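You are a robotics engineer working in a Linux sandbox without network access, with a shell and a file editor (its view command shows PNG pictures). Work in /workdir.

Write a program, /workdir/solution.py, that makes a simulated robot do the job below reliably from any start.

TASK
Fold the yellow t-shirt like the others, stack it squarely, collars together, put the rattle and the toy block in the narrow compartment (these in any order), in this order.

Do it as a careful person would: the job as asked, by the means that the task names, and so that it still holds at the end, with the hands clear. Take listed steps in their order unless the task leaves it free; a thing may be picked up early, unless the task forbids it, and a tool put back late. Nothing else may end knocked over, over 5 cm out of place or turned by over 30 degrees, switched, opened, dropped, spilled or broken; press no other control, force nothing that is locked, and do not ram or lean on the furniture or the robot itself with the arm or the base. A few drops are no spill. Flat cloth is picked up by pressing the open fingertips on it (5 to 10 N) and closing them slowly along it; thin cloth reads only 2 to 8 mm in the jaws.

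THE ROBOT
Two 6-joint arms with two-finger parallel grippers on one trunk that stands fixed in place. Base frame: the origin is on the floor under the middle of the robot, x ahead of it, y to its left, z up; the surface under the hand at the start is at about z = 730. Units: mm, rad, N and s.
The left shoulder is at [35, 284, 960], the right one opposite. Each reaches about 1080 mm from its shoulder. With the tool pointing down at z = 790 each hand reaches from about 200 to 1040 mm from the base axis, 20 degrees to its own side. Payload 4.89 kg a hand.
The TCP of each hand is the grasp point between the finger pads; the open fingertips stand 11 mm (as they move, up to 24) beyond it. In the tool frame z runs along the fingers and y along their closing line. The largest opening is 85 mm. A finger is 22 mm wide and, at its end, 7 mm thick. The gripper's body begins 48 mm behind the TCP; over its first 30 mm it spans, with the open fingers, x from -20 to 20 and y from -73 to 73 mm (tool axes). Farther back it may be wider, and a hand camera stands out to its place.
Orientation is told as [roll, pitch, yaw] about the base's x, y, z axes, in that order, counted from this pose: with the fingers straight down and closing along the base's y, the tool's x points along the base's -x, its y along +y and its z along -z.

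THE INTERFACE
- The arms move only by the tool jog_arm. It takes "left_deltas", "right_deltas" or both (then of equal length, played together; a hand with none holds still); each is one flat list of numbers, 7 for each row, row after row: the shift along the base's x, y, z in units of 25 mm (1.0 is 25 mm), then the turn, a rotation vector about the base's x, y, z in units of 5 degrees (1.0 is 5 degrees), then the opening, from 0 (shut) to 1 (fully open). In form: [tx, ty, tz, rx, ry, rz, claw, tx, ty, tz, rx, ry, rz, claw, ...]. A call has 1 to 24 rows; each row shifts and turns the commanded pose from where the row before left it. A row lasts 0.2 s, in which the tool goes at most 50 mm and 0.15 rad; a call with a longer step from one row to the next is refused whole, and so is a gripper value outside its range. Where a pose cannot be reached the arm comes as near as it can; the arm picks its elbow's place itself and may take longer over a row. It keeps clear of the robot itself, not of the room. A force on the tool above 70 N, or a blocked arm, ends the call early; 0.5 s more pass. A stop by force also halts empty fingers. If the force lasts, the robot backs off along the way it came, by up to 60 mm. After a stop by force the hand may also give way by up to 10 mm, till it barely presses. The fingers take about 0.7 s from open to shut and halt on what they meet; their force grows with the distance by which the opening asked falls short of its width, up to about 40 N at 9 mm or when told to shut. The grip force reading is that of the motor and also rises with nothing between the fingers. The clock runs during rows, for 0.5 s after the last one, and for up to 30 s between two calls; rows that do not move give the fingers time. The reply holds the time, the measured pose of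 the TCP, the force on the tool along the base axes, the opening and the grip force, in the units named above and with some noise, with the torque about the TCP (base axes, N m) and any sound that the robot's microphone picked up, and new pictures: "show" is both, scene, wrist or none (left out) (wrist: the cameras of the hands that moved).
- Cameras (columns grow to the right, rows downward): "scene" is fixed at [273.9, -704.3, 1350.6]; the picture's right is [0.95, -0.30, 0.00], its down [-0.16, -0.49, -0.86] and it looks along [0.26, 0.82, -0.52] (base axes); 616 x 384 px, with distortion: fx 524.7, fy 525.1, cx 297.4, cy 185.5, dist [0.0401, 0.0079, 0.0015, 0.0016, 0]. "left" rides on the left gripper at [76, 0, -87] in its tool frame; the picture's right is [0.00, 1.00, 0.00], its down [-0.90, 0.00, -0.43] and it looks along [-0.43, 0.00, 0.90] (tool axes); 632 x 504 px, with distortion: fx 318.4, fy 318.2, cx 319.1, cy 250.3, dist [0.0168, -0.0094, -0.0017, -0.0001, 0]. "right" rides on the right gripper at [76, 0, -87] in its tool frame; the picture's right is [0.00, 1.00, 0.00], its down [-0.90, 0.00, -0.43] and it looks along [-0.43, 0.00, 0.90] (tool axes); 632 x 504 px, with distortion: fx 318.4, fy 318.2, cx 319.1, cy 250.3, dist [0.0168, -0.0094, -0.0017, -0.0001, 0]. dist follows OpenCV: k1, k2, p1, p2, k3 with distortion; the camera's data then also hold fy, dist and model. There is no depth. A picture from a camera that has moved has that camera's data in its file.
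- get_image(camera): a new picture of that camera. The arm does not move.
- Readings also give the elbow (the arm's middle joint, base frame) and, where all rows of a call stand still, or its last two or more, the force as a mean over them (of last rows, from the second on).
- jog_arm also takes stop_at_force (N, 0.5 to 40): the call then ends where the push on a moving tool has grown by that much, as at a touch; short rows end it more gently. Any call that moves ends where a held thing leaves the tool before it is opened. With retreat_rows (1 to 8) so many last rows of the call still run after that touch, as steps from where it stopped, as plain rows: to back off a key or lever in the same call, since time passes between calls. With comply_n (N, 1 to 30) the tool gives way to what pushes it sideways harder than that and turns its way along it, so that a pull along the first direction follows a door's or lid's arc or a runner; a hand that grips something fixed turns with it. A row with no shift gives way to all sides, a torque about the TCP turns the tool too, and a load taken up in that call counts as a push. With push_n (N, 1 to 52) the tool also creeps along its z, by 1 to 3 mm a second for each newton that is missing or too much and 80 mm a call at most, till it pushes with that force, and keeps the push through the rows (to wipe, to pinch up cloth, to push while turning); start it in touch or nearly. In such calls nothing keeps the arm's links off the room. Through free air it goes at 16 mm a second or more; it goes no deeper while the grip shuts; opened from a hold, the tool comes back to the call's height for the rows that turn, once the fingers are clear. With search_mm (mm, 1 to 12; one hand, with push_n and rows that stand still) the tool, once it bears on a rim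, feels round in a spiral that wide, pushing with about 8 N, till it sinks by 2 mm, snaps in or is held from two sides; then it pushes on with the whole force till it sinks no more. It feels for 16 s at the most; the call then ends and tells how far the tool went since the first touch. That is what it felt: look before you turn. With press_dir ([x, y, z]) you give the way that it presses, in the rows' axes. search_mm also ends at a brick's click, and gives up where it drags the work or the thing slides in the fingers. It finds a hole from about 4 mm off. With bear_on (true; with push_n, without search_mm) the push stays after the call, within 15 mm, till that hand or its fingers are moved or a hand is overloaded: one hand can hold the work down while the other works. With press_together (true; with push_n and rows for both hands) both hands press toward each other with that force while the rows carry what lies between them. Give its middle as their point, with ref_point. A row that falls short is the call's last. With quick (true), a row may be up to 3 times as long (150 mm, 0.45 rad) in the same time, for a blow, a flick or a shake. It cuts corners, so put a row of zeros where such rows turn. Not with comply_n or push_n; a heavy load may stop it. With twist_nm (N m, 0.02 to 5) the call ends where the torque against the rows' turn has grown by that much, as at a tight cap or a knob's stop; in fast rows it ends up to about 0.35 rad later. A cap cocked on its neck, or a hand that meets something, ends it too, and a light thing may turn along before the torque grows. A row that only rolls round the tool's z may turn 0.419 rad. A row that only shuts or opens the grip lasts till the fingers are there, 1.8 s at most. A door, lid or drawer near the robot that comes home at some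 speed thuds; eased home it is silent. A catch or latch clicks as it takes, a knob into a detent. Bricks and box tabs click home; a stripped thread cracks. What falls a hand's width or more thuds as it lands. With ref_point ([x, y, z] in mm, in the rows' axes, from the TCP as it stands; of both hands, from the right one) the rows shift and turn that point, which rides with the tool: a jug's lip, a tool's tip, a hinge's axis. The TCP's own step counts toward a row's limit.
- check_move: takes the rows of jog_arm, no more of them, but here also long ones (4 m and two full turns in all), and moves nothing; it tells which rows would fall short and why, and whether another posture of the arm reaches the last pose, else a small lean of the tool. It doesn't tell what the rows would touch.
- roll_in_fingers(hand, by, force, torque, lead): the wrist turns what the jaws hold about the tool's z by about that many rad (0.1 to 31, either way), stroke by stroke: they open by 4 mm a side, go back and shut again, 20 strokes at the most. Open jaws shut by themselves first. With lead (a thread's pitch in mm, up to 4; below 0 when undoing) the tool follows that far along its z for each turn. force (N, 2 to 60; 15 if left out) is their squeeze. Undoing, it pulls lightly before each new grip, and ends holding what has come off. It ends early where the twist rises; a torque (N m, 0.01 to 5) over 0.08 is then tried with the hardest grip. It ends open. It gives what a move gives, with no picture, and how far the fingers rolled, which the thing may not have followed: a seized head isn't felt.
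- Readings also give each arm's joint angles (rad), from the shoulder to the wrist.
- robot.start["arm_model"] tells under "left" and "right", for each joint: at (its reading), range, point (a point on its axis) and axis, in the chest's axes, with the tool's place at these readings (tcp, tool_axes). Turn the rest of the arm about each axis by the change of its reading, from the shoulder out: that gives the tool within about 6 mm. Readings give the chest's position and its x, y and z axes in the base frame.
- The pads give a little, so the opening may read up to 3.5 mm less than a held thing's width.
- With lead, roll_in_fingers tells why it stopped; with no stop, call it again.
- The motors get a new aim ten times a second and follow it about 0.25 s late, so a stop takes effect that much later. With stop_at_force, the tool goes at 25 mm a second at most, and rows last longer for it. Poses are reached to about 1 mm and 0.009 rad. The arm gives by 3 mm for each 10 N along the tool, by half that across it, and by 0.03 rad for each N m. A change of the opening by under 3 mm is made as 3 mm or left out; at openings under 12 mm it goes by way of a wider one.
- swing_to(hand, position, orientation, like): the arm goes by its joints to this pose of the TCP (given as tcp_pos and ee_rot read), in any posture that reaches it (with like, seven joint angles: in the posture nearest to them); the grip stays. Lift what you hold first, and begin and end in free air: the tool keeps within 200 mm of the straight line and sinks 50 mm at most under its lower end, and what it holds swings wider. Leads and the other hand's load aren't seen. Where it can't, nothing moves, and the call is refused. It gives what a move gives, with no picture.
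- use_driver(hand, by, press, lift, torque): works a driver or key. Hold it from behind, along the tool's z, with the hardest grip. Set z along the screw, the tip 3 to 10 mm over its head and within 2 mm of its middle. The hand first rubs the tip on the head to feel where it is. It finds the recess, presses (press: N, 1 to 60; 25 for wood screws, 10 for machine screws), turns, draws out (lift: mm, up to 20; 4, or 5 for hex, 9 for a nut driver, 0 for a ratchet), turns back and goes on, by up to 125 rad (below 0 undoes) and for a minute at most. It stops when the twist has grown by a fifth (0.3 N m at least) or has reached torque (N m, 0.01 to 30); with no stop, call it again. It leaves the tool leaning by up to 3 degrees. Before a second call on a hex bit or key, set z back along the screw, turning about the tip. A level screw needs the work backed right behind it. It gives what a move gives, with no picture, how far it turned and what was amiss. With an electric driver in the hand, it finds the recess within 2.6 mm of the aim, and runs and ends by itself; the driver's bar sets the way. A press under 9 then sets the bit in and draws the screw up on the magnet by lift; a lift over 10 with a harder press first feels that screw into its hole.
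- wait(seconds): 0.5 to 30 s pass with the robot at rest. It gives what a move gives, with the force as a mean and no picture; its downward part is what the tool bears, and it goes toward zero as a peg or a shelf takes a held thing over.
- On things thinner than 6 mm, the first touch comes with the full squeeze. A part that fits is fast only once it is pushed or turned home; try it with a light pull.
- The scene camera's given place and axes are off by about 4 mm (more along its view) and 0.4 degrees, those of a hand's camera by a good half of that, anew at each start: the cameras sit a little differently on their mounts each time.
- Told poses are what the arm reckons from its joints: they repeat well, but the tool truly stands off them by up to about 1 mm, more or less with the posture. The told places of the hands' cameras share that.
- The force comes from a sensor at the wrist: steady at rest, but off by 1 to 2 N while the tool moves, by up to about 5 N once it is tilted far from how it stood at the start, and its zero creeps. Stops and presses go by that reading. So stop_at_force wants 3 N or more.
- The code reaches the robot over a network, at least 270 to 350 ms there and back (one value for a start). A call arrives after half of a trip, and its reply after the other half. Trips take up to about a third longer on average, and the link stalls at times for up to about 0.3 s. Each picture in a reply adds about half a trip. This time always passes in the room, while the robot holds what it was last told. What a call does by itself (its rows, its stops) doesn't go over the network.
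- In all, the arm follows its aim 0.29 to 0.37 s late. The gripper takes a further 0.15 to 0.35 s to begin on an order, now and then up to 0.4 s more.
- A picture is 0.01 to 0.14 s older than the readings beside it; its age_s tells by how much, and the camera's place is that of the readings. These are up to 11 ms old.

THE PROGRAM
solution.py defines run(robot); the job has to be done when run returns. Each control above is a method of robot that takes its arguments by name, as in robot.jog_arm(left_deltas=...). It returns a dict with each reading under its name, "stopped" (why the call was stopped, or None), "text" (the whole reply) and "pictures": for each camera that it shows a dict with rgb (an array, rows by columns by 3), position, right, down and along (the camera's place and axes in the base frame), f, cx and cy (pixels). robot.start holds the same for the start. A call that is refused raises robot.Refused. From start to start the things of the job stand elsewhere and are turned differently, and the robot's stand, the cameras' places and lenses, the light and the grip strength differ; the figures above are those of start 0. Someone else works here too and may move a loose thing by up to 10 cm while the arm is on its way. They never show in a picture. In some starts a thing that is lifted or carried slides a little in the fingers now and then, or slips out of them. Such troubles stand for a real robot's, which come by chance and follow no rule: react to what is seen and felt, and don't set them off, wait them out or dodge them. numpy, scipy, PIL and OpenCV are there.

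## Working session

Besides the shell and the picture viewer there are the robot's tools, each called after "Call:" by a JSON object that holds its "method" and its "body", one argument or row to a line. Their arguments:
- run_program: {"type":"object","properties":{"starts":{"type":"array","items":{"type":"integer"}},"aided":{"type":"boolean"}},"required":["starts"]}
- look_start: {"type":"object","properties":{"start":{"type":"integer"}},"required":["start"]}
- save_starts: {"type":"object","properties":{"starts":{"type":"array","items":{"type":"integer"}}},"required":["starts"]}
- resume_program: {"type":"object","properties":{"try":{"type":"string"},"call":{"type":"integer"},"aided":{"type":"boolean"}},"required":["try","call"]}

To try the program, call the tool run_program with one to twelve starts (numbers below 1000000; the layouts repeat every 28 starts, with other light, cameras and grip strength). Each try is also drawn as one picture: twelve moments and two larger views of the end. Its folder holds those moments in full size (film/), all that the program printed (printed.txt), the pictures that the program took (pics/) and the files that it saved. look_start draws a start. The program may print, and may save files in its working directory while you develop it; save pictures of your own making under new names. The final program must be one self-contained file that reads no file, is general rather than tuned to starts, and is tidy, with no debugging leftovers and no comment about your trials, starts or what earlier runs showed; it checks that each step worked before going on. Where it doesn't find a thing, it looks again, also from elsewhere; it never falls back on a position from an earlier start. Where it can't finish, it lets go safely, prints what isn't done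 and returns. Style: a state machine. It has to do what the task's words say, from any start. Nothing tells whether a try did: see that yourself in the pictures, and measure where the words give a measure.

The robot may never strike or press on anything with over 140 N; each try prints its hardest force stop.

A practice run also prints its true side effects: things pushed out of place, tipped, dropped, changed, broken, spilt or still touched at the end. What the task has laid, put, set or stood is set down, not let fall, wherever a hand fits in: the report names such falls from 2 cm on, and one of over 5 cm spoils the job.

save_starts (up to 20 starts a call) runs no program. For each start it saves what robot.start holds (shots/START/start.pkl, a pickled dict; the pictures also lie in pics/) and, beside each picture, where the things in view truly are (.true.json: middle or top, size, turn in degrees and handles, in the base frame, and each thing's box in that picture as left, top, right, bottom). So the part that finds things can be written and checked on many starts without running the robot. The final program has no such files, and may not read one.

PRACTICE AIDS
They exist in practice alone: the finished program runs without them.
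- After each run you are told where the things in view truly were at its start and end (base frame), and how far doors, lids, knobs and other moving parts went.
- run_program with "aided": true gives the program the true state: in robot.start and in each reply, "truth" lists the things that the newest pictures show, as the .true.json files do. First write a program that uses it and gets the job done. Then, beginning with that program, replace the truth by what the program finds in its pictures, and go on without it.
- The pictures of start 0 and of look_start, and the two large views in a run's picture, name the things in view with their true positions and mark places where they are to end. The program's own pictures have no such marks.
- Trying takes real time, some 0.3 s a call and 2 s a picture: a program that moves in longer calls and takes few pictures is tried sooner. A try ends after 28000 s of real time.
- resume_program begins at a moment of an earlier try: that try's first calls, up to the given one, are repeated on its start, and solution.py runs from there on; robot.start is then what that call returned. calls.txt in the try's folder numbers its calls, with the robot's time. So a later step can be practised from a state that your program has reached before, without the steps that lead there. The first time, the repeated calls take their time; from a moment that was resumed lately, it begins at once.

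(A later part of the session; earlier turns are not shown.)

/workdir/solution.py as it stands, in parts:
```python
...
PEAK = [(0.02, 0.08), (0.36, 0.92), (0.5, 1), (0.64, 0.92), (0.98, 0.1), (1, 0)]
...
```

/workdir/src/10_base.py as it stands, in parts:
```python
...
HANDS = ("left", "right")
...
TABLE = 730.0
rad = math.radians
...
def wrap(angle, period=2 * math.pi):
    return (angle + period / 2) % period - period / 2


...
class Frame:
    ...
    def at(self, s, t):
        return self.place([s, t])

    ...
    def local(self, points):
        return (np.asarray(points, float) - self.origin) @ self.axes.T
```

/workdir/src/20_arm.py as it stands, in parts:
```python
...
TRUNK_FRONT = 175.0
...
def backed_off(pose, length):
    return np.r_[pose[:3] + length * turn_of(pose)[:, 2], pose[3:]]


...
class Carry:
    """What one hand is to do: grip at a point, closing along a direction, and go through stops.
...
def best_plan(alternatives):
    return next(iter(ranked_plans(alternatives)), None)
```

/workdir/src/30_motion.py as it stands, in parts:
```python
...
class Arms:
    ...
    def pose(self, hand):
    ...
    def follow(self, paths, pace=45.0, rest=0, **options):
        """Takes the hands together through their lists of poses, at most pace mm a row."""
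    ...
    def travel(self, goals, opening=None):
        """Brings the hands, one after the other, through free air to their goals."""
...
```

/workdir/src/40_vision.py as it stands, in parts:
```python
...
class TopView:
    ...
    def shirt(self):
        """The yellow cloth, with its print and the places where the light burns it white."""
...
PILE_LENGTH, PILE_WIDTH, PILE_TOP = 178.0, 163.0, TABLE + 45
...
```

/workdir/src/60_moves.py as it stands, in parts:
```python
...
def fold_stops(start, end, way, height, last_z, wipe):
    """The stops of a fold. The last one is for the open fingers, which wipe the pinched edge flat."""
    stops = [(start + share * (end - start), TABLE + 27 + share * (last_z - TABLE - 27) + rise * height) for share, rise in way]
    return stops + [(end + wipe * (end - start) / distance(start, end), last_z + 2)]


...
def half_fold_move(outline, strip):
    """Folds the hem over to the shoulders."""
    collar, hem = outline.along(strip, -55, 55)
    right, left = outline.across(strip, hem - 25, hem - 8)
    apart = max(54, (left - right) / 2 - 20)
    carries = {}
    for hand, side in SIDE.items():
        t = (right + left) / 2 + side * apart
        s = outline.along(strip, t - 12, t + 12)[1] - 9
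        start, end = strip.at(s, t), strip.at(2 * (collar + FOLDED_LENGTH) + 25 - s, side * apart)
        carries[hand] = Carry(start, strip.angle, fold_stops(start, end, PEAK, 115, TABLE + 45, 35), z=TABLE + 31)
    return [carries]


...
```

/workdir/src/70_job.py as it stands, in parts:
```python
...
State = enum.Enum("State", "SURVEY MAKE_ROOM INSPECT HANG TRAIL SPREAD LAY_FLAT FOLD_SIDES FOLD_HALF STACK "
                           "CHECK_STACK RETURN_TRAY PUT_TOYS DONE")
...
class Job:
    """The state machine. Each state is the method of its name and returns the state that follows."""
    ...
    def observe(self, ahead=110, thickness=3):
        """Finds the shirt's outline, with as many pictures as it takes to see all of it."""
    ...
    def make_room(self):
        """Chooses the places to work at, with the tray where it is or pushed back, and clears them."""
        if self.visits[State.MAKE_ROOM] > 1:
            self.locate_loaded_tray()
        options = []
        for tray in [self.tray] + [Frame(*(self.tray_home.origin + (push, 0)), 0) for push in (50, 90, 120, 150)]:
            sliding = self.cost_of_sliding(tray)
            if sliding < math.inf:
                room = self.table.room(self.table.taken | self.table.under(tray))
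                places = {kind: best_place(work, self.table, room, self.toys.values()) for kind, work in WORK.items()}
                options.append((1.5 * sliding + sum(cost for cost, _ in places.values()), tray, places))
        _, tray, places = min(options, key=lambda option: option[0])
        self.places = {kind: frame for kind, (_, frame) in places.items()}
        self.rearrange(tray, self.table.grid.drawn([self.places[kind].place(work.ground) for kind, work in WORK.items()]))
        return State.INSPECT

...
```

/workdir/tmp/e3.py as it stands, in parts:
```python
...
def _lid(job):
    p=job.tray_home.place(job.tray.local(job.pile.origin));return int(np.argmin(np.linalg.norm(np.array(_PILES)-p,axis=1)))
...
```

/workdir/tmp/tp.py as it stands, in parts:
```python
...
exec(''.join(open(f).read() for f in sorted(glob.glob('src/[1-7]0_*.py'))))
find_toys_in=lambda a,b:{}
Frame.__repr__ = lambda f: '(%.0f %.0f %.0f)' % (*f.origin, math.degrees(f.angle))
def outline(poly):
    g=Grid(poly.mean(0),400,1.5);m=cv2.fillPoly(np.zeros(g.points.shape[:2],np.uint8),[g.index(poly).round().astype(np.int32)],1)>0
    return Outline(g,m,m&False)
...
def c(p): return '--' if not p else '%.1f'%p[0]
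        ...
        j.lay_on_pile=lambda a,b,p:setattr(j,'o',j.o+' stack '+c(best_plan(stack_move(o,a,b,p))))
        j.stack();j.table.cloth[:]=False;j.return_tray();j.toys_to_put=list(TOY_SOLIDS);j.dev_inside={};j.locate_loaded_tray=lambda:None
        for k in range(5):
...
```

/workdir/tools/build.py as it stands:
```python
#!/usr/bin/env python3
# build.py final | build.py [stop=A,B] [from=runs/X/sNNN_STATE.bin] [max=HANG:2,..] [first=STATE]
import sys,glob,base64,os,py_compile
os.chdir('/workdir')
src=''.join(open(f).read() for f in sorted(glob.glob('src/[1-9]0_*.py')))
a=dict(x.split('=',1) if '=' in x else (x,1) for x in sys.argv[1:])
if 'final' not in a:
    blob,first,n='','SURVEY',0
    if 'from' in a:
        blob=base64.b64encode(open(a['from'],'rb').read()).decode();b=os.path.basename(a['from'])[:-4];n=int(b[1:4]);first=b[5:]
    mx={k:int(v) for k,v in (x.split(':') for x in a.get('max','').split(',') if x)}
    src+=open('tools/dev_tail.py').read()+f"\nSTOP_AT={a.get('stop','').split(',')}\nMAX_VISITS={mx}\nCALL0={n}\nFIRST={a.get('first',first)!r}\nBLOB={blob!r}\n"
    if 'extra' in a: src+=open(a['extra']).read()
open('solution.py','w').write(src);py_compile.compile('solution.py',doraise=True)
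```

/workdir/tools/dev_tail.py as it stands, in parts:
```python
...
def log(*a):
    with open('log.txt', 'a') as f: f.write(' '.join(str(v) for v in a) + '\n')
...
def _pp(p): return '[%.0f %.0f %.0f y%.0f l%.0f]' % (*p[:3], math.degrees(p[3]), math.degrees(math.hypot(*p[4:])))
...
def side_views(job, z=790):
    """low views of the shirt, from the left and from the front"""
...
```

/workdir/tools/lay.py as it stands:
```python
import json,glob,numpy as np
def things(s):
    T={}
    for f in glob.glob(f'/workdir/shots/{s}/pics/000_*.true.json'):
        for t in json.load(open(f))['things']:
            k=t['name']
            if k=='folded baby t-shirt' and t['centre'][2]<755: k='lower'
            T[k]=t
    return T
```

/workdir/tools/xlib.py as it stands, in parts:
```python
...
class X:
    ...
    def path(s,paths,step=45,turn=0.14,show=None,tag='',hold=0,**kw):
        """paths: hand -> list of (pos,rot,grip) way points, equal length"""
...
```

```bash
cd /workdir; python3 - <<'E'
s=open('tmp/tp.py').read()
s=s.replace("find_toys_in=lambda a,b:{}\n","")
s=s.replace("j.dev_inside={};","IN={};find_toys_in=lambda a,c:(IN.update({n:c.local(f.origin)[0] for n,f in j.toys.items() if (abs(c.local(f.origin))<(110,20)).all()}),IN)[1];")
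open('tmp/tp.py','w').write(s)
E
nproc; for k in "0 1 2 3 4 5 6" "7 8 9 10 11 12 13" "14 15 16 17 18 19 20" "21 22 23 24 25 26 27"; do python3 tmp/tp.py $k > tmp/tp_${k%% *}.txt 2>&1 & done; wait; cat tmp/tp_0.txt tmp/tp_7.txt tmp/tp_14.txt tmp/tp_21.txt | cut -c1-260
```

```text
2
0 288  SLIDE[150   0] | W(28 -11 0) hang 0.1 spr 0.0 lay 0.1 sides 0.1 0.1 half 0.6 SLIDE[-150    0] stack 1.0 bl:l0.0>[651 -79] at:r0.0>[764 -95] 6s
1 488  at:l14.3>[916 330] SLIDE[150   0] | W(16 4 0) hang 0.7 spr 0.0 lay 0.8 sides 1.0 1.0 half 0.6 SLIDE[-150    0] stack 2.7 bl:l0.0>[797  -2] at:l0.2>[911   0] 10s
2 288  at:l0.0>[772  54] | W(28 44 0) hang 0.1 spr 0.0 lay 0.1 sides 0.1 0.1 half 0.6 stack 1.8 bl:l4.5>[ 648 -183] at:l0.0>[ 761 -197] 7s
3 438  SLIDE[150   0] | W(26 -86 0) hang 0.1 spr 0.0 lay 0.4 sides 2.1 0.5 half 0.6 SLIDE[-150  120] stack 2.2 SLIDE[   0 -120] bl:l0.0>[ 766 -125] at:l0.6>[ 879 -111] 9s
4 388  SLIDE[150   0] | W(28 -87 0) hang 0.2 spr 0.0 lay 0.1 sides 1.0 0.1 half 0.6 SLIDE[-150    0] stack 1.5 bl:l0.0>[722 -53] at:l0.1>[835 -42] 13s
5 438  bl:l0.0>[916 222] | W(26 69 0) hang 0.5 spr 0.0 lay 0.4 sides 0.5 1.0 half 0.6 SLIDE[-120   60] stack 1.1 SLIDE[120 -60] bl:l0.0>[ 747 -173] at:l5.8>[628 -42] at:r0.0>[ 857 -146] 10s
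6 388  | W(28 45 0) hang 0.2 spr 0.0 lay 0.1 sides 0.1 0.1 half 0.6 SLIDE[-120   60] stack 1.0 SLIDE[120 -60] bl:l0.0>[ 737 -181] at:r4.4>[664 -18] at:r0.1>[ 851 -187] 9s
7 288  bl:l0.0>[880 366] SLIDE[150   0] | W(28 195 -10) hang 1.4 spr 0.0 lay 0.1 sides 0.1 0.1 half 0.6 SLIDE[-150    0] stack 0.1 bl:l0.0>[639 214] at:l0.1>[753 218] 18s
8 338  SLIDE[150   0] | W(26 -141 0) hang 0.1 spr 0.0 lay 0.1 sides 1.0 0.1 half 0.6 SLIDE[-150    0] stack 1.7 bl:l0.0>[ 701 -105] at:r0.0>[ 813 -127] 12s
9 238  SLIDE[120   0] | W(26 -153 0) hang 0.1 spr 0.0 lay 0.1 sides 0.1 0.1 half 0.6 SLIDE[-120    0] stack 1.7 bl:r0.0>[ 602 -211] at:r0.0>[ 716 -217] 13s
10 488  bl:l0.0>[916 246] | W(28 40 0) hang 0.7 spr 0.0 lay 0.9 sides 1.2 1.9 half 0.6 SLIDE[-120   60] stack 1.9 SLIDE[120 -60] bl:l0.8>[ 824 -189] at:r14.7>[760 -18] at:r0.1>[ 938 -201] 11s
11 238  | W(26 135 0) hang 0.1 spr 0.1 lay 0.1 sides 0.1 0.1 half 0.6 stack 0.6 bl:l0.0>[594 -83] at:l0.0>[707 -72] 9s
12 338  bl:l0.0>[820 234] | W(26 172 0) hang 0.7 spr 0.1 lay 0.1 sides 0.1 1.3 half 0.6 stack 0.8 bl:l0.0>[637 -58] at:l0.1>[750 -42] 5s
13 438  bl:l0.0>[904 222] | W(26 63 0) hang 0.5 spr 0.0 lay 0.4 sides 0.5 1.0 half 0.6 SLIDE[-120   60] stack 1.3 SLIDE[120 -60] bl:l0.1>[ 781 -160] at:r6.9>[700   6] at:r0.1>[ 895 -160] 5s
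14 238  SLIDE[150   0] | W(26 4 0) hang 0.1 spr 0.0 lay 0.1 sides 0.1 0.1 half 0.6 SLIDE[-150    0] stack 0.1 bl:r0.0>[555 -58] at:l0.0>[667 -36] 11s
15 288  SLIDE[150   0] | W(16 -114 0) hang 0.1 spr 0.0 lay 0.1 sides 0.1 0.1 half 0.6 SLIDE[-150    0] stack 0.6 bl:r0.0>[588 -83] at:r0.0>[702 -77] 15s
16 188  SLIDE[150   0] | W(28 -39 0) hang 0.1 spr 0.0 lay 0.1 sides 0.1 0.1 half -- SLIDE[-150    0] stack 0.6 bl:r0.0>[556 -11] at:r0.0>[669 -27] 9s
17 188  SLIDE[150   0] | W(28 -3 0) hang 0.1 spr 0.0 lay 0.1 sides 0.1 0.1 half -- SLIDE[-150    0] stack 0.6 bl:l0.0>[585   2] at:r0.0>[692 -38] 7s
18 388  | W(28 36 0) hang 0.2 spr 0.0 lay 0.1 sides 0.1 0.1 half 0.6 stack 2.3 bl:l0.0>[ 684 -187] at:l0.3>[ 797 -195] 7s
19 488  at:l0.1>[892 234] | W(28 19 0) hang 0.7 spr 0.0 lay 1.0 sides 1.2 1.8 half 0.6 SLIDE[-120   60] stack 2.1 SLIDE[120 -60] bl:l8.0>[ 828 -211] at:l8.7>[ 940 -189] 9s
20 188  at:l0.0>[688  42] SLIDE[150   0] | W(28 108 0) hang 0.1 spr 0.0 lay 0.2 sides 0.1 0.6 half -- SLIDE[-150    0] stack 0.6 bl:l0.0>[ 481 -102] at:r0.0>[ 595 -100] 12s
21 388  at:r0.0>[868  42] | W(28 11 0) hang 0.2 spr 0.0 lay 0.1 sides 0.1 0.1 half 0.6 SLIDE[-120   60] stack 1.1 SLIDE[120 -60] bl:l2.0>[ 694 -231] at:r0.0>[ 805 -205] 11s
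22 188  at:r0.0>[664 114] SLIDE[150   0] | W(28 150 0) hang 0.1 spr 0.0 lay 0.5 sides 0.1 1.0 half -- SLIDE[-150    0] stack 0.1 bl:l0.0>[492 -55] at:r0.0>[606 -59] 14s
23 388  SLIDE[120   0] | W(28 3 0) hang 0.2 spr 0.0 lay 0.1 sides 0.1 0.1 half 0.6 SLIDE[-180  120] stack 0.5 SLIDE[  60 -120] bl:l0.0>[761 -10] at:l0.0>[875 -14] 7s
24 288  | W(28 141 0) hang 0.2 spr 0.1 lay 0.1 sides 0.1 0.1 half 0.6 stack 0.6 bl:l0.5>[592 -80] at:r0.0>[706 -76] 9s
25 388  SLIDE[150   0] | W(28 -24 0) hang 0.3 spr 0.0 lay 0.1 sides 0.1 0.1 half 0.6 SLIDE[-150    0] stack 1.0 bl:l0.0>[713   7] at:l0.1>[827  11] 10s
26 388  SLIDE[120   0] | W(28 -3 0) hang 0.2 spr 0.0 lay 0.1 sides 0.1 0.1 half 0.6 SLIDE[-180  120] stack 0.6 SLIDE[  60 -120] bl:l0.5>[738 -65] at:l0.1>[850 -43] 3s
27 288  SLIDE[150   0] | W(28 257 0) hang 2.1 spr 0.3 lay 0.2 sides 0.1 3.4 half 0.7 SLIDE[-150    0] stack 0.1 bl:l0.0>[658 335] at:l0.0>[769 307] 9s
```

```bash
cd /workdir; cat > tmp/c2.py <<'E'
import sys;sys.path.insert(0,'tools');from ed import *
sub('60','''        carries[hand] = Carry(start, strip.angle, fold_stops(start, end, PEAK, 115, TABLE + 45, 35), z=TABLE + 31)''',
'''        wipe = np.clip(end[0] - TRUNK_FRONT - 72, 0, 35)
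        carries[hand] = Carry(start, strip.angle, fold_stops(start, end, PEAK, 115, TABLE + 45, wipe), z=TABLE + 31)''')
sub('70','(50, 90, 120, 150)','(50, 90, 120, 150, 175)')
E
python3 tmp/c2.py; python3 tmp/tp.py 1 15 16 17 | cut -c1-220 & python3 tmp/tp.py 20 22 27| cut -c1-220; wait
cat tmp/lid.txt > tmp/e4.py; cat >> tmp/e4.py <<'E'

_cs=Job.check_stack
def _cs2(self):
    r=_cs(self)
    local = self.pile.local(self.outline.rim)
    log('RESULT edges',(np.array([local.min(0), local.max(0)]) - np.outer([-0.5, 0.5], [PILE_LENGTH, PILE_WIDTH])).ravel().round(),'turn %.1f'%math.degrees(wrap(self.shirt.angle+math.pi-self.pile.angle)))
    if r is State.RETURN_TRAY:
        side_views(self)
        if _lid(self)%3==0:
            for s,t in ((-68,-50),(-68,0),(-68,50),(10,-25),(10,25),(45,0)):
                pt=self.pile.at(s,t)
                plan=best_plan([{h:Carry(pt,self.pile.angle,[],slack=rad(90),z=PILE_TOP+30)} for h in HANDS])
                if not plan: continue
                (h,(hov,g)),=plan[1].items()
                self.arms.travel({h:backed_off(g,45)},0.2);self.arms.follow({h:[g]},stop_at_force=5);log('    pat',s,t,_pp(self.arms.pose(h)))
                self.arms.follow({h:[backed_off(g,60)]})
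            self.observe(ahead=50, thickness=12);side_views(self)
    return r
Job.check_stack=_cs2
E
tools/build.py max=HANG:3,LAY_FLAT:4,SURVEY:2,PUT_TOYS:8,TRAIL:3,STACK:3,FOLD_SIDES:6,INSPECT:8,MAKE_ROOM:3,CHECK_STACK:3,RETURN_TRAY:4 extra=tmp/e4.py
```

```text
1 488  at:l14.3>[916 330] SLIDE[175   0] | W(28 4 0) hang 0.7 spr 0.0 lay 0.9 sides 1.2 1.1 half 0.6 SLIDE[-175    0] stack 2.7 bl:l0.0>[797  -2] at:l0.2>[911   0] 5s
15 288  SLIDE[175   0] | W(28 -126 0) hang 0.1 spr 0.0 lay 0.1 sides 0.1 0.1 half 0.6 SLIDE[-175    0] stack 0.6 bl:r0.0>[588 -83] at:r0.0>[702 -77] 6s
16 188  SLIDE[150   0] | W(28 -39 0) hang 0.1 spr 0.0 lay 0.1 sides 0.1 0.1 half 0.6 SLIDE[-150    0] stack 0.6 bl:r0.0>[556 -11] at:r0.0>[669 -27] 4s
17 188  SLIDE[150   0] | W(28 -3 0) hang 0.1 spr 0.0 lay 0.1 sides 0.1 0.1 half 0.6 SLIDE[-150    0] stack 0.6 bl:l0.0>[585   2] at:r0.0>[692 -38] 3s
20 188  at:l0.0>[688  42] SLIDE[150   0] | W(28 108 0) hang 0.1 spr 0.0 lay 0.2 sides 0.1 0.6 half 0.6 SLIDE[-150    0] stack 0.6 bl:l0.0>[ 481 -102] at:r0.0>[ 595 -100] 9s
22 188  at:r0.0>[664 114] SLIDE[150   0] | W(28 150 0) hang 0.1 spr 0.0 lay 0.5 sides 0.1 1.0 half 0.7 SLIDE[-150    0] stack 0.1 bl:l0.0>[492 -55] at:r0.0>[606 -59] 6s
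27 288  SLIDE[150   0] | W(28 257 0) hang 2.1 spr 0.3 lay 0.2 sides 0.1 3.4 half 0.7 SLIDE[-150    0] stack 0.1 bl:l0.0>[658 335] at:l0.0>[769 307] 3s
```

Call:
{"method": "run_program", "body": {
  "starts": [393,399,404,407,408,410,412,414,415,417,418,419],
  "aided": true
}}

```text
start 393: the program ran to its end; ended at 513 s after 178 calls; force stops 0; side effects: gift tray was pushed out of place; picture: runs/030_start393/film.png
truly, at the start (base frame, mm): baby t-shirt middle [628.0, -180.0, 753.0], its own corners (two of the hem, then the upper outer ends) [[680.0, -128.0, 765.0], [672.0, -279.0, 732.0], [531.0, -189.0, 731.0], [664.0, -107.0, 757.0]], the middle of its top edge [678.0, -117.0, 732.0], 25% lying open; rattle middle [1045.0, 66.0, 748.0], turned -5.0 degrees; narrow compartment top [864.0, 0.0, 735.0], turned -89.0 degrees; toy block middle [849.0, 222.0, 750.0], turned 108.0 degrees; folded baby t-shirt middle [869.0, -162.0, 765.0], turned -88.0 degrees; folded baby t-shirt middle [865.0, -159.0, 745.0], turned -91.0 degrees; napkin middle [613.0, 548.0, 748.0], its own corners [[639.0, 569.0, 731.0], [676.0, 503.0, 769.0], [611.0, 511.0, 781.0], [596.0, 637.0, 731.0]], 15% lying open; gift tray middle [865.0, -110.0, 743.0], turned -89.0 degrees
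truly, at the end (base frame, mm): baby t-shirt middle [875.0, -241.0, 789.0], its own corners (two of the hem, then the upper outer ends) [[930.0, -172.0, 781.0], [964.0, -278.0, 782.0], [886.0, -216.0, 801.0], [910.0, -213.0, 790.0]], the middle of its top edge [959.0, -234.0, 777.0], 29% lying open; rattle middle [899.0, -76.0, 753.0], turned -94.0 degrees; narrow compartment top [852.0, -80.0, 735.0], turned -80.0 degrees; toy block middle [775.0, -91.0, 755.0], turned 10.0 degrees; napkin middle [613.0, 548.0, 748.0], its own corners [[639.0, 569.0, 731.0], [676.0, 503.0, 769.0], [611.0, 511.0, 781.0], [596.0, 637.0, 731.0]], 15% lying open
The job is done.

start 399: the program ran to its end; ended at 434 s after 160 calls; force stops 0; side effects: none; picture: runs/030_start399/film.png
truly, at the start (base frame, mm): baby t-shirt middle [408.0, 216.0, 753.0], its own corners (two of the hem, then the upper outer ends) [[452.0, 276.0, 765.0], [466.0, 125.0, 732.0], [313.0, 194.0, 731.0], [433.0, 294.0, 757.0]], the middle of its top edge [448.0, 286.0, 732.0], 25% lying open; rattle middle [677.0, 362.0, 748.0], turned -4.0 degrees; narrow compartment top [705.0, 217.0, 735.0], turned -88.0 degrees; toy block middle [895.0, 264.0, 750.0], turned 92.0 degrees; folded baby t-shirt middle [713.0, 55.0, 765.0], turned -87.0 degrees; folded baby t-shirt middle [710.0, 59.0, 745.0], turned -90.0 degrees; gift tray middle [709.0, 107.0, 743.0], turned -88.0 degrees
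truly, at the end (base frame, mm): baby t-shirt middle [712.0, 55.0, 789.0], its own corners (two of the hem, then the upper outer ends) [[767.0, 99.0, 778.0], [778.0, 7.0, 780.0], [742.0, 90.0, 795.0], [735.0, 24.0, 792.0]], the middle of its top edge [802.0, 63.0, 777.0], 29% lying open; rattle middle [756.0, 216.0, 753.0], turned 92.0 degrees; narrow compartment top [710.0, 214.0, 735.0], turned -88.0 degrees; toy block middle [644.0, 209.0, 755.0], turned 3.0 degrees
The job is done.

start 404: the program ran to its end; ended at 524 s after 178 calls; force stops 0; side effects: none; picture: runs/030_start404/film.png
truly, at the start (base frame, mm): baby t-shirt middle [471.0, -170.0, 753.0], its own corners (two of the hem, then the upper outer ends) [[530.0, -126.0, 765.0], [501.0, -274.0, 732.0], [374.0, -165.0, 731.0], [517.0, -103.0, 757.0]], the middle of its top edge [529.0, -114.0, 732.0], 25% lying open; rattle middle [848.0, 109.0, 748.0], turned -1.0 degrees; narrow compartment top [703.0, -49.0, 735.0], turned -82.0 degrees; toy block middle [719.0, 156.0, 750.0], turned -99.0 degrees; folded baby t-shirt middle [728.0, -208.0, 765.0], turned -81.0 degrees; folded baby t-shirt middle [726.0, -200.0, 745.0], turned -83.0 degrees; gift tray middle [718.0, -157.0, 743.0], turned -82.0 degrees; napkin middle [463.0, 548.0, 748.0], its own corners [[489.0, 569.0, 731.0], [526.0, 503.0, 769.0], [461.0, 511.0, 781.0], [446.0, 637.0, 731.0]], 15% lying open
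truly, at the end (base frame, mm): baby t-shirt middle [719.0, -208.0, 787.0], its own corners (two of the hem, then the upper outer ends) [[782.0, -157.0, 788.0], [802.0, -239.0, 782.0], [739.0, -176.0, 788.0], [742.0, -225.0, 789.0]], the middle of its top edge [810.0, -194.0, 777.0], 29% lying open; rattle middle [753.0, -45.0, 753.0], turned 96.0 degrees; narrow compartment top [703.0, -49.0, 735.0], turned -82.0 degrees; toy block middle [638.0, -62.0, 755.0], turned -173.0 degrees; napkin middle [463.0, 548.0, 748.0], its own corners [[489.0, 569.0, 731.0], [526.0, 503.0, 769.0], [461.0, 511.0, 781.0], [446.0, 637.0, 731.0]], 15% lying open
The job is done.

start 407: the program ran to its end; ended at 546 s after 183 calls; force stops 0; side effects: none; picture: runs/030_start407/film.png
truly, at the start (base frame, mm): baby t-shirt middle [402.0, -219.0, 753.0], its own corners (two of the hem, then the upper outer ends) [[456.0, -168.0, 765.0], [443.0, -319.0, 732.0], [305.0, -223.0, 731.0], [441.0, -147.0, 757.0]], the middle of its top edge [454.0, -157.0, 732.0], 25% lying open; rattle middle [671.0, 202.0, 748.0], turned -47.0 degrees; narrow compartment top [655.0, -78.0, 735.0], turned -87.0 degrees; toy block middle [712.0, 76.0, 750.0], turned 113.0 degrees; folded baby t-shirt middle [666.0, -239.0, 765.0], turned -86.0 degrees; folded baby t-shirt middle [664.0, -234.0, 745.0], turned -88.0 degrees; gift tray middle [660.0, -188.0, 743.0], turned -87.0 degrees
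truly, at the end (base frame, mm): baby t-shirt middle [666.0, -243.0, 787.0], its own corners (two of the hem, then the upper outer ends) [[732.0, -202.0, 781.0], [737.0, -266.0, 784.0], [685.0, -202.0, 790.0], [694.0, -284.0, 786.0]], the middle of its top edge [759.0, -231.0, 775.0], 29% lying open; rattle middle [701.0, -75.0, 753.0], turned 95.0 degrees; narrow compartment top [656.0, -80.0, 735.0], turned -86.0 degrees; toy block middle [591.0, -87.0, 755.0], turned 94.0 degrees; tealight holder middle [370.0, 750.0, 741.0], turned -90.0 degrees; walnut block middle [485.0, 708.0, 745.0], turned -90.0 degrees; napkin middle [413.0, 498.0, 748.0], its own corners [[439.0, 519.0, 731.0], [476.0, 453.0, 769.0], [411.0, 461.0, 781.0], [396.0, 587.0, 731.0]], 15% lying open; billy button flower middle [590.0, 673.0, 769.0], turned -90.0 degrees; pink spray rose middle [645.0, 703.0, 801.0], turned -90.0 degrees; boxwood sprig middle [643.0, 640.0, 798.0], turned -90.0 degrees; stem vase middle [590.0, 738.0, 770.0], turned -90.0 degrees; stem rack middle [615.0, 708.0, 745.0], turned -90.0 degrees; folded baby t-shirt middle [671.0, -241.0, 765.0], turned -85.0 degrees; folded baby t-shirt middle [669.0, -235.0, 745.0], turned -87.0 degrees
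The job is done.

start 408: the program ran to its end; ended at 428 s after 152 calls; force stops 0; side effects: none; picture: runs/030_start408/film.png
truly, at the start (base frame, mm): baby t-shirt middle [323.0, -119.0, 753.0], its own corners (two of the hem, then the upper outer ends) [[378.0, -69.0, 765.0], [361.0, -220.0, 732.0], [225.0, -121.0, 731.0], [363.0, -48.0, 757.0]], the middle of its top edge [376.0, -58.0, 732.0], 26% lying open; rattle middle [626.0, 160.0, 748.0], turned -4.0 degrees; narrow compartment top [621.0, -19.0, 735.0], turned -98.0 degrees; toy block middle [581.0, 311.0, 750.0], turned -66.0 degrees; folded baby t-shirt middle [601.0, -180.0, 765.0], turned -97.0 degrees; folded baby t-shirt middle [598.0, -182.0, 745.0], turned -99.0 degrees; gift tray middle [606.0, -128.0, 743.0], turned -98.0 degrees; square plate middle [550.0, 590.0, 738.0], turned -90.0 degrees; leaflet middle [779.0, 690.0, 863.0], turned -90.0 degrees
truly, at the end (base frame, mm): baby t-shirt middle [599.0, -184.0, 790.0], its own corners (two of the hem, then the upper outer ends) [[664.0, -156.0, 783.0], [659.0, -234.0, 786.0], [634.0, -168.0, 798.0], [606.0, -218.0, 784.0]], the middle of its top edge [685.0, -198.0, 777.0], 28% lying open; rattle middle [666.0, -26.0, 753.0], turned 81.0 degrees; narrow compartment top [624.0, -19.0, 735.0], turned -97.0 degrees; toy block middle [558.0, -11.0, 755.0], turned -98.0 degrees; square plate middle [550.0, 590.0, 738.0], turned -90.0 degrees; folded baby t-shirt middle [605.0, -179.0, 765.0], turned -96.0 degrees; folded baby t-shirt middle [602.0, -182.0, 745.0], turned -99.0 degrees
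The job is done.

start 410: the program ran to its end; ended at 502 s after 176 calls; force stops 0; side effects: none; picture: runs/030_start410/film.png
truly, at the start (base frame, mm): baby t-shirt middle [491.0, -214.0, 753.0], its own corners (two of the hem, then the upper outer ends) [[542.0, -160.0, 765.0], [538.0, -312.0, 732.0], [394.0, -225.0, 731.0], [525.0, -140.0, 757.0]], the middle of its top edge [539.0, -149.0, 732.0], 25% lying open; rattle middle [861.0, 56.0, 748.0], turned 16.0 degrees; narrow compartment top [749.0, -190.0, 735.0], turned -94.0 degrees; toy block middle [836.0, 171.0, 750.0], turned 3.0 degrees; folded baby t-shirt middle [741.0, -351.0, 765.0], turned -92.0 degrees; folded baby t-shirt middle [738.0, -351.0, 745.0], turned -95.0 degrees; gift tray middle [742.0, -300.0, 743.0], turned -94.0 degrees
truly, at the end (base frame, mm): baby t-shirt middle [726.0, -357.0, 787.0], its own corners (two of the hem, then the upper outer ends) [[785.0, -325.0, 786.0], [794.0, -406.0, 789.0], [765.0, -338.0, 789.0], [749.0, -372.0, 787.0]], the middle of its top edge [815.0, -381.0, 778.0], 30% lying open; rattle middle [794.0, -198.0, 753.0], turned -84.0 degrees; narrow compartment top [749.0, -190.0, 735.0], turned -94.0 degrees; toy block middle [679.0, -187.0, 755.0], turned -4.0 degrees; tealight holder middle [420.0, 700.0, 741.0], turned -90.0 degrees; walnut block middle [535.0, 658.0, 745.0], turned -90.0 degrees; napkin middle [463.0, 448.0, 748.0], its own corners [[488.0, 469.0, 731.0], [526.0, 403.0, 769.0], [461.0, 411.0, 781.0], [446.0, 537.0, 731.0]], 15% lying open; folded baby t-shirt middle [741.0, -351.0, 765.0], turned -92.0 degrees; folded baby t-shirt middle [738.0, -351.0, 745.0], turned -95.0 degrees
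!! PUT_TOYS the toy block was missed
The job is done.

start 412: the program ran to its end; ended at 479 s after 170 calls; force stops 0; side effects: none; picture: runs/030_start412/film.png
truly, at the start (base frame, mm): baby t-shirt middle [313.0, -121.0, 753.0], its own corners (two of the hem, then the upper outer ends) [[352.0, -58.0, 765.0], [379.0, -207.0, 732.0], [221.0, -152.0, 731.0], [331.0, -42.0, 757.0]], the middle of its top edge [347.0, -48.0, 732.0], 25% lying open; rattle middle [703.0, 18.0, 748.0], turned 0.0 degrees; narrow compartment top [547.0, -100.0, 735.0], turned -89.0 degrees; toy block middle [807.0, 0.0, 750.0], turned 165.0 degrees; folded baby t-shirt middle [553.0, -262.0, 765.0], turned -88.0 degrees; folded baby t-shirt middle [549.0, -258.0, 745.0], turned -91.0 degrees; gift tray middle [549.0, -210.0, 743.0], turned -89.0 degrees
truly, at the end (base frame, mm): baby t-shirt middle [550.0, -263.0, 788.0], its own corners (two of the hem, then the upper outer ends) [[612.0, -204.0, 779.0], [607.0, -317.0, 783.0], [582.0, -233.0, 793.0], [573.0, -302.0, 792.0]], the middle of its top edge [644.0, -272.0, 775.0], 29% lying open; rattle middle [592.0, -101.0, 753.0], turned 91.0 degrees; narrow compartment top [548.0, -100.0, 735.0], turned -89.0 degrees; toy block middle [481.0, -102.0, 755.0], turned 91.0 degrees; folded baby t-shirt middle [554.0, -261.0, 765.0], turned -87.0 degrees; napkin middle [313.0, 498.0, 748.0], its own corners [[339.0, 519.0, 731.0], [376.0, 453.0, 769.0], [311.0, 461.0, 781.0], [296.0, 587.0, 731.0]], 15% lying open; folded baby t-shirt middle [551.0, -258.0, 745.0], turned -90.0 degrees; gift tray middle [550.0, -210.0, 743.0], turned -89.0 degrees
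!! MAKE_ROOM a hand fell short of its aim
!! MAKE_ROOM a hand fell short of its aim
The job is done.

start 414: the program ran to its end; ended at 464 s after 165 calls; force stops 0; side effects: none; picture: runs/030_start414/film.png
truly, at the start (base frame, mm): baby t-shirt middle [340.0, -156.0, 753.0], its own corners (two of the hem, then the upper outer ends) [[390.0, -102.0, 765.0], [388.0, -253.0, 732.0], [243.0, -168.0, 731.0], [373.0, -82.0, 757.0]], the middle of its top edge [387.0, -91.0, 732.0], 25% lying open; rattle middle [573.0, 106.0, 748.0], turned -14.0 degrees; narrow compartment top [558.0, -56.0, 735.0], turned -92.0 degrees; toy block middle [803.0, 82.0, 750.0], turned -178.0 degrees; folded baby t-shirt middle [555.0, -217.0, 765.0], turned -91.0 degrees; folded baby t-shirt middle [551.0, -216.0, 745.0], turned -93.0 degrees; gift tray middle [554.0, -166.0, 743.0], turned -92.0 degrees
truly, at the end (base frame, mm): baby t-shirt middle [550.0, -218.0, 788.0], its own corners (two of the hem, then the upper outer ends) [[626.0, -168.0, 783.0], [633.0, -299.0, 781.0], [566.0, -187.0, 790.0], [579.0, -249.0, 785.0]], the middle of its top edge [635.0, -217.0, 783.0], 28% lying open; rattle middle [602.0, -56.0, 753.0], turned 89.0 degrees; narrow compartment top [558.0, -56.0, 735.0], turned -92.0 degrees; toy block middle [492.0, -56.0, 755.0], turned 88.0 degrees; boxwood sprig middle [543.0, 740.0, 798.0], turned -90.0 degrees; napkin middle [313.0, 598.0, 748.0], its own corners [[339.0, 619.0, 731.0], [376.0, 553.0, 769.0], [311.0, 561.0, 781.0], [296.0, 687.0, 731.0]], 15% lying open; billy button flower middle [490.0, 773.0, 769.0], turned -90.0 degrees; pink spray rose middle [545.0, 803.0, 801.0], turned -90.0 degrees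; walnut block middle [385.0, 808.0, 745.0], turned -90.0 degrees; stem vase middle [490.0, 838.0, 770.0], turned -90.0 degrees; folded baby t-shirt middle [555.0, -217.0, 765.0], turned -91.0 degrees; table number middle [545.0, 868.0, 788.0], turned -90.0 degrees; stem rack middle [515.0, 808.0, 745.0], turned -90.0 degrees; folded baby t-shirt middle [551.0, -216.0, 745.0], turned -93.0 degrees; square plate middle [550.0, 590.0, 738.0], turned -90.0 degrees; gift tray middle [554.0, -166.0, 743.0], turned -92.0 degrees
The job is done.

start 415: the program ran to its end; ended at 460 s after 155 calls; force stops 0; side effects: none; picture: runs/030_start415/film.png
truly, at the start (base frame, mm): baby t-shirt middle [526.0, -37.0, 753.0], its own corners (two of the hem, then the upper outer ends) [[571.0, 22.0, 765.0], [583.0, -129.0, 732.0], [431.0, -58.0, 731.0], [552.0, 40.0, 757.0]], the middle of its top edge [567.0, 33.0, 732.0], 25% lying open; rattle middle [912.0, 212.0, 748.0], turned 27.0 degrees; narrow compartment top [827.0, -11.0, 735.0], turned -92.0 degrees; toy block middle [824.0, 414.0, 750.0], turned 41.0 degrees; square plate middle [750.0, 590.0, 738.0], turned -90.0 degrees; napkin middle [513.0, 598.0, 748.0], its own corners [[539.0, 619.0, 731.0], [576.0, 553.0, 769.0], [511.0, 561.0, 781.0], [496.0, 687.0, 731.0]], 15% lying open; folded baby t-shirt middle [824.0, -172.0, 765.0], turned -91.0 degrees; boxwood sprig middle [743.0, 740.0, 798.0], turned -90.0 degrees; folded baby t-shirt middle [820.0, -171.0, 745.0], turned -93.0 degrees
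truly, at the end (base frame, mm): baby t-shirt middle [817.0, -171.0, 789.0], its own corners (two of the hem, then the upper outer ends) [[894.0, -139.0, 783.0], [860.0, -244.0, 780.0], [849.0, -137.0, 796.0], [840.0, -213.0, 792.0]], the middle of its top edge [909.0, -161.0, 777.0], 28% lying open; rattle middle [877.0, -10.0, 753.0], turned -93.0 degrees; narrow compartment top [827.0, -9.0, 735.0], turned -92.0 degrees; toy block middle [757.0, -7.0, 755.0], turned -3.0 degrees; napkin middle [513.0, 598.0, 748.0], its own corners [[539.0, 619.0, 731.0], [576.0, 553.0, 769.0], [511.0, 561.0, 781.0], [496.0, 687.0, 731.0]], 15% lying open; tealight holder middle [470.0, 850.0, 741.0], turned -90.0 degrees; walnut block middle [585.0, 808.0, 745.0], turned -90.0 degrees
The job is done.

start 417: the program ran to its end; ended at 676 s after 184 calls; force stops 0; side effects: gift tray was pushed out of place; picture: runs/030_start417/film.png
truly, at the start (base frame, mm): baby t-shirt middle [508.0, -112.0, 753.0], its own corners (two of the hem, then the upper outer ends) [[550.0, -51.0, 765.0], [568.0, -202.0, 732.0], [414.0, -136.0, 731.0], [531.0, -34.0, 757.0]], the middle of its top edge [546.0, -41.0, 732.0], 25% lying open; rattle middle [891.0, 237.0, 748.0], turned -4.0 degrees; narrow compartment top [779.0, 10.0, 735.0], turned -88.0 degrees; toy block middle [791.0, 188.0, 750.0], turned -10.0 degrees; folded baby t-shirt middle [788.0, -151.0, 765.0], turned -87.0 degrees; folded baby t-shirt middle [785.0, -147.0, 745.0], turned -89.0 degrees; gift tray middle [783.0, -100.0, 743.0], turned -88.0 degrees; napkin middle [513.0, 598.0, 748.0], its own corners [[539.0, 619.0, 731.0], [576.0, 553.0, 769.0], [511.0, 561.0, 781.0], [496.0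, 687.0, 731.0]], 15% lying open; square plate middle [750.0, 590.0, 738.0], turned -90.0 degrees
truly, at the end (base frame, mm): baby t-shirt middle [772.0, -210.0, 788.0], its own corners (two of the hem, then the upper outer ends) [[834.0, -173.0, 784.0], [848.0, -257.0, 783.0], [791.0, -168.0, 794.0], [793.0, -243.0, 784.0]], the middle of its top edge [866.0, -216.0, 777.0], 28% lying open; rattle middle [827.0, 22.0, 748.0], turned 93.0 degrees; narrow compartment top [774.0, -51.0, 735.0], turned -89.0 degrees; toy block middle [708.0, -55.0, 755.0], turned -90.0 degrees; gift tray middle [775.0, -161.0, 743.0], turned -89.0 degrees; folded baby t-shirt middle [778.0, -211.0, 765.0], turned -88.0 degrees; folded baby t-shirt middle [775.0, -208.0, 745.0], turned -91.0 degrees
!! PUT_TOYS there is no spot for the rattle
!! PUT_TOYS there is no spot for the rattle
!! PUT_TOYS there is no spot for the rattle
!! PUT_TOYS there is no spot for the rattle
!! PUT_TOYS there is no spot for the rattle
!! PUT_TOYS there is no spot for the rattle

start 418: the program ran to its end; ended at 392 s after 134 calls; force stops 0; side effects: none; picture: runs/030_start418/film.png
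truly, at the start (base frame, mm): baby t-shirt middle [493.0, -113.0, 753.0], its own corners (two of the hem, then the upper outer ends) [[541.0, -56.0, 765.0], [546.0, -208.0, 732.0], [398.0, -129.0, 731.0], [523.0, -37.0, 757.0]], the middle of its top edge [538.0, -46.0, 732.0], 25% lying open; rattle middle [820.0, 316.0, 748.0], turned -6.0 degrees; narrow compartment top [803.0, -51.0, 735.0], turned -79.0 degrees; toy block middle [974.0, 223.0, 750.0], turned 80.0 degrees; folded baby t-shirt middle [836.0, -209.0, 765.0], turned -78.0 degrees; gift tray middle [824.0, -159.0, 743.0], turned -79.0 degrees; folded baby t-shirt middle [834.0, -201.0, 745.0], turned -80.0 degrees
truly, at the end (base frame, mm): baby t-shirt middle [823.0, -214.0, 790.0], its own corners (two of the hem, then the upper outer ends) [[887.0, -183.0, 781.0], [923.0, -244.0, 786.0], [850.0, -172.0, 805.0], [849.0, -247.0, 789.0]], the middle of its top edge [904.0, -206.0, 785.0], 26% lying open; rattle middle [849.0, -37.0, 753.0], turned -80.0 degrees; narrow compartment top [803.0, -51.0, 735.0], turned -79.0 degrees; toy block middle [739.0, -65.0, 755.0], turned 11.0 degrees; napkin middle [513.0, 598.0, 748.0], its own corners [[539.0, 619.0, 731.0], [576.0, 553.0, 769.0], [511.0, 561.0, 781.0], [496.0, 687.0, 731.0]], 15% lying open; tealight holder middle [470.0, 850.0, 741.0], turned -90.0 degrees; walnut block middle [585.0, 808.0, 745.0], turned -90.0 degrees
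The job is done.

start 419: the program ran to its end; ended at 171 s after 89 calls; force stops 0; side effects: none; picture: runs/030_start419/film.png
truly, at the start (base frame, mm): baby t-shirt middle [411.0, 226.0, 753.0], its own corners (two of the hem, then the upper outer ends) [[465.0, 277.0, 765.0], [451.0, 126.0, 732.0], [313.0, 222.0, 731.0], [450.0, 298.0, 757.0]], the middle of its top edge [463.0, 288.0, 732.0], 25% lying open; rattle middle [708.0, 533.0, 748.0], turned -30.0 degrees; narrow compartment top [722.0, 319.0, 735.0], turned -104.0 degrees; toy block middle [807.0, 583.0, 750.0], turned 111.0 degrees; folded baby t-shirt middle [687.0, 162.0, 765.0], turned -103.0 degrees; folded baby t-shirt middle [683.0, 158.0, 745.0], turned -105.0 degrees; gift tray middle [696.0, 213.0, 743.0], turned -104.0 degrees; napkin middle [414.0, 898.0, 748.0], its own corners [[439.0, 919.0, 731.0], [476.0, 853.0, 769.0], [411.0, 861.0, 781.0], [396.0, 987.0, 731.0]], 15% lying open
truly, at the end (base frame, mm): baby t-shirt middle [411.0, 226.0, 753.0], its own corners (two of the hem, then the upper outer ends) [[465.0, 277.0, 765.0], [451.0, 126.0, 732.0], [313.0, 222.0, 731.0], [450.0, 298.0, 757.0]], the middle of its top edge [463.0, 288.0, 732.0], 25% lying open; rattle middle [708.0, 533.0, 748.0], turned -30.0 degrees; narrow compartment top [722.0, 319.0, 735.0], turned -104.0 degrees; toy block middle [807.0, 583.0, 750.0], turned 111.0 degrees; square plate middle [650.0, 890.0, 738.0], turned -90.0 degrees; leaflet middle [879.0, 990.0, 863.0], turned -90.0 degrees
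!! SURVEY the tray with the pile isn't found
!! SURVEY the tray with the pile isn't found
```

```bash
cd /workdir; for s in 393 417; do echo "#### $s"; sed -n '/== STACK/,$p' runs/030_start$s/log.txt | grep -vE "outline|carry|shows|pat " | cut -c1-230 | head -60; done; grep -h RESULT runs/030*/log.txt; grep -A3 "== MAKE_ROOM" runs/030_start412/log.txt | cut -c1-420
```

```text
#### 393
== STACK call 94 t=277 real 895
    truth [605.0, 12.0, 742.0] top 765.0 open 0.28 corners [[675.0, -66.0, 743.0], [677.0, 86.0, 735.0], [521.0, 88.0, 744.0], [505.0, -52.0, 740.0]]
    squared  (F(591 9 -2) 177.3 163.1)
    plan left [978 40 766 y-0 l30] [799 43 766 y1 l30]
    plan left [671 65 764 y-92 l0] [671 65 790 y-92 l0] [586 68 900 y-92 l0] [566 69 990 y-92 l0] [962 -100 995 y-85 l42] [962 -100 952 y-85 l39] [883 -107 887 y-85 l18] [830 -112 839 y-85 l6] [801 -114 812 y-85 l0]
    plan right [664 -53 764 y88 l0] [664 -53 790 y88 l0] [579 -50 900 y88 l0] [559 -49 990 y88 l0] [973 -218 995 y95 l15] [973 -218 952 y95 l12] [893 -225 887 y95 l0] [840 -229 839 y95 l0] [811 -232 812 y95 l0]
    pinch left[671 64 762 y-93 l0] w7.5 right[665 -53 762 y88 l0] w7.5
    tray F(868 -116 2) pile F(869 -168 5) toys {'rattle': F(916 330 267), 'toy block': F(847 221 18)} edges [ 484. 1179. -275.] {'trail': F(616 1 0), 'spread': F(724 -35 20), 'flat': F(508 1 0)}
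== CHECK_STACK call 119 t=357 real 1169
    truth [865.0, -166.0, 789.0] top 810.0 open 0.29 corners [[804.0, -248.0, 794.0], [953.0, -245.0, 792.0], [941.0, -92.0, 784.0], [786.0, -101.0, 794.0]]
    squared  (F(872 -169 185) 182.1 172.7)
RESULT edges [ 0. -7.  4.  3.] turn -0.5
== RETURN_TRAY call 129 t=388 real 1204
== PUT_TOYS call 129 t=388 real 1204
== PUT_TOYS call 143 t=421 real 1245
    truth [873.0, -235.0, 789.0] top 810.0 open 0.29 corners [[822.0, -324.0, 794.0], [970.0, -302.0, 792.0], [940.0, -152.0, 784.0], [786.0, -180.0, 794.0]]
== PUT_TOYS call 158 t=458 real 1279
    truth [875.0, -241.0, 789.0] top 810.0 open 0.29 corners [[824.0, -331.0, 794.0], [971.0, -308.0, 792.0], [940.0, -158.0, 784.0], [787.0, -187.0, 794.0]]
== PUT_TOYS call 173 t=497 real 1311
end call 178 t=513 real 1321
#### 417
== STACK call 85 t=261 real 828
    truth [510.0, -14.0, 742.0] top 764.0 open 0.27 corners [[418.0, -72.0, 740.0], [584.0, -85.0, 740.0], [581.0, 60.0, 744.0], [418.0, 48.0, 737.0]]
    squared  (F(499 -16 1) 170.4 156.0)
    plan left [871 56 766 y-1 l0] [718 55 766 y1 l0]
    plan left [570 44 764 y-89 l0] [570 44 790 y-89 l0] [485 43 900 y-89 l0] [465 43 990 y-89 l0] [873 -86 988 y-86 l18] [873 -86 945 y-86 l18] [793 -92 880 y-86 l0] [741 -96 832 y-86 l0] [718 -97 812 y-86 l0]
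    plan right [573 -74 764 y91 l0] [573 -74 790 y91 l0] [488 -75 900 y91 l0] [468 -75 990 y91 l0] [882 -204 988 y94 l0] [882 -204 945 y94 l0] [802 -210 880 y94 l0] [749 -214 832 y94 l0] [727 -215 812 y94 l0]
    pinch left[570 43 762 y-89 l0] w6.5 right[573 -73 762 y91 l0] w7.5
    tray F(780 -100 1) pile F(782 -152 4) toys {'rattle': F(890 232 268), 'toy block': F(790 186 80)} edges [ 384. 1075. -263.] {'trail': F(516 13 0), 'spread': F(624 -35 20), 'flat': F(408 -23 0)}
== CHECK_STACK call 109 t=334 real 1080
    truth [779.0, -150.0, 788.0] top 809.0 open 0.28 corners [[719.0, -231.0, 796.0], [869.0, -222.0, 784.0], [867.0, -78.0, 780.0], [703.0, -82.0, 796.0]]
    squared  (F(788 -151 182) 188.7 162.9)
RESULT edges [-0. -2. 12. -0.] turn -1.9
== RETURN_TRAY call 119 t=364 real 1111
== PUT_TOYS call 119 t=364 real 1111
== PUT_TOYS call 133 t=397 real 1147
== PUT_TOYS call 148 t=436 real 1193
    truth [772.0, -210.0, 788.0] top 809.0 open 0.28 corners [[710.0, -290.0, 796.0], [860.0, -284.0, 784.0], [861.0, -139.0, 780.0], [696.0, -141.0, 796.0]]
  !! Setback there is no spot for the rattle | line 1327
== PUT_TOYS call 154 t=454 real 1234
  !! Setback there is no spot for the rattle | line 1327
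== PUT_TOYS call 160 t=498 real 1282
  !! Setback there is no spot for the rattle | line 1327
== PUT_TOYS call 166 t=542 real 1330
  !! Setback there is no spot for the rattle | line 1327
== PUT_TOYS call 172 t=586 real 1380
  !! Setback there is no spot for the rattle | line 1327
== PUT_TOYS call 178 t=631 real 1436
  !! Setback there is no spot for the rattle | line 1327
== PUT_TOYS call 184 t=675 real 1482
stopped (dev)
end call 184 t=675 real 1482
RESULT edges [ 0. -7.  4.  3.] turn -0.5
RESULT edges [0. 1. 4. 2.] turn -1.4
RESULT edges [ 6. -1.  1.  3.] turn -2.3
RESULT edges [ 6.  2.  7. -6.] turn -0.3
RESULT edges [  4. -13.   9.  -3.] turn -6.4
RESULT edges [ -1. -14.  -2.  -4.] turn -3.3
RESULT edges [ 6. -7. 12.  2.] turn -2.8
RESULT edges [ 3. -9.  3.  3.] turn -2.3
RESULT edges [  8. -12.   6.   1.] turn -3.1
RESULT edges [-0. -2. 12. -0.] turn -1.9
RESULT edges [-5. -4. -7. -4.] turn -7.3
== MAKE_ROOM call 14 t=30 real 31
    carry left[688 17 803 y-90 l0] w35.2
    plan right [535 -53 766 y1 l0] [687 -53 766 y-0 l0]
    TEXT clock: 73.1 | left_tcp_pos: [689.2, 16.4, 827.4] | left_ee_rot: [-0.005, 0.002, -1.565] | left_contact_force: [5.1, 1.7, 1.1] | left_ft_torque: [-0.08, 0.25, 0.18] | left_gripper_width: 48.8 | left_gripper_force: 0.1 | left_joint angles: [0.389, 0.771, 0.0, 1.318, 2.084, 1.569, -1.176] | left_elbow: [332.0, 300.9, 1265.0] | right_tcp_pos: [642.6, -53.1, 765.6] | right_ee_rot: [-0.002, -0.014, 0.001] | right_
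--
== MAKE_ROOM call 31 t=79 real 83
  !! Setback a hand fell short of its aim | line 1207
== MAKE_ROOM call 32 t=84 real 87
    plan right [644 -54 766 y-1 l0] [687 -53 766 y0 l0]
    tray F(697 -210 0) pile F(698 -262 2) toys {'rattle': F(688 42 270), 'toy block': F(807 -0 74)} edges [ 188.  875. -372.] {'trail': F(320 -0 0), 'spread': F(524 -84 0), 'flat': F(212 108 0)}
== INSPECT call 42 t=104 real 113
```

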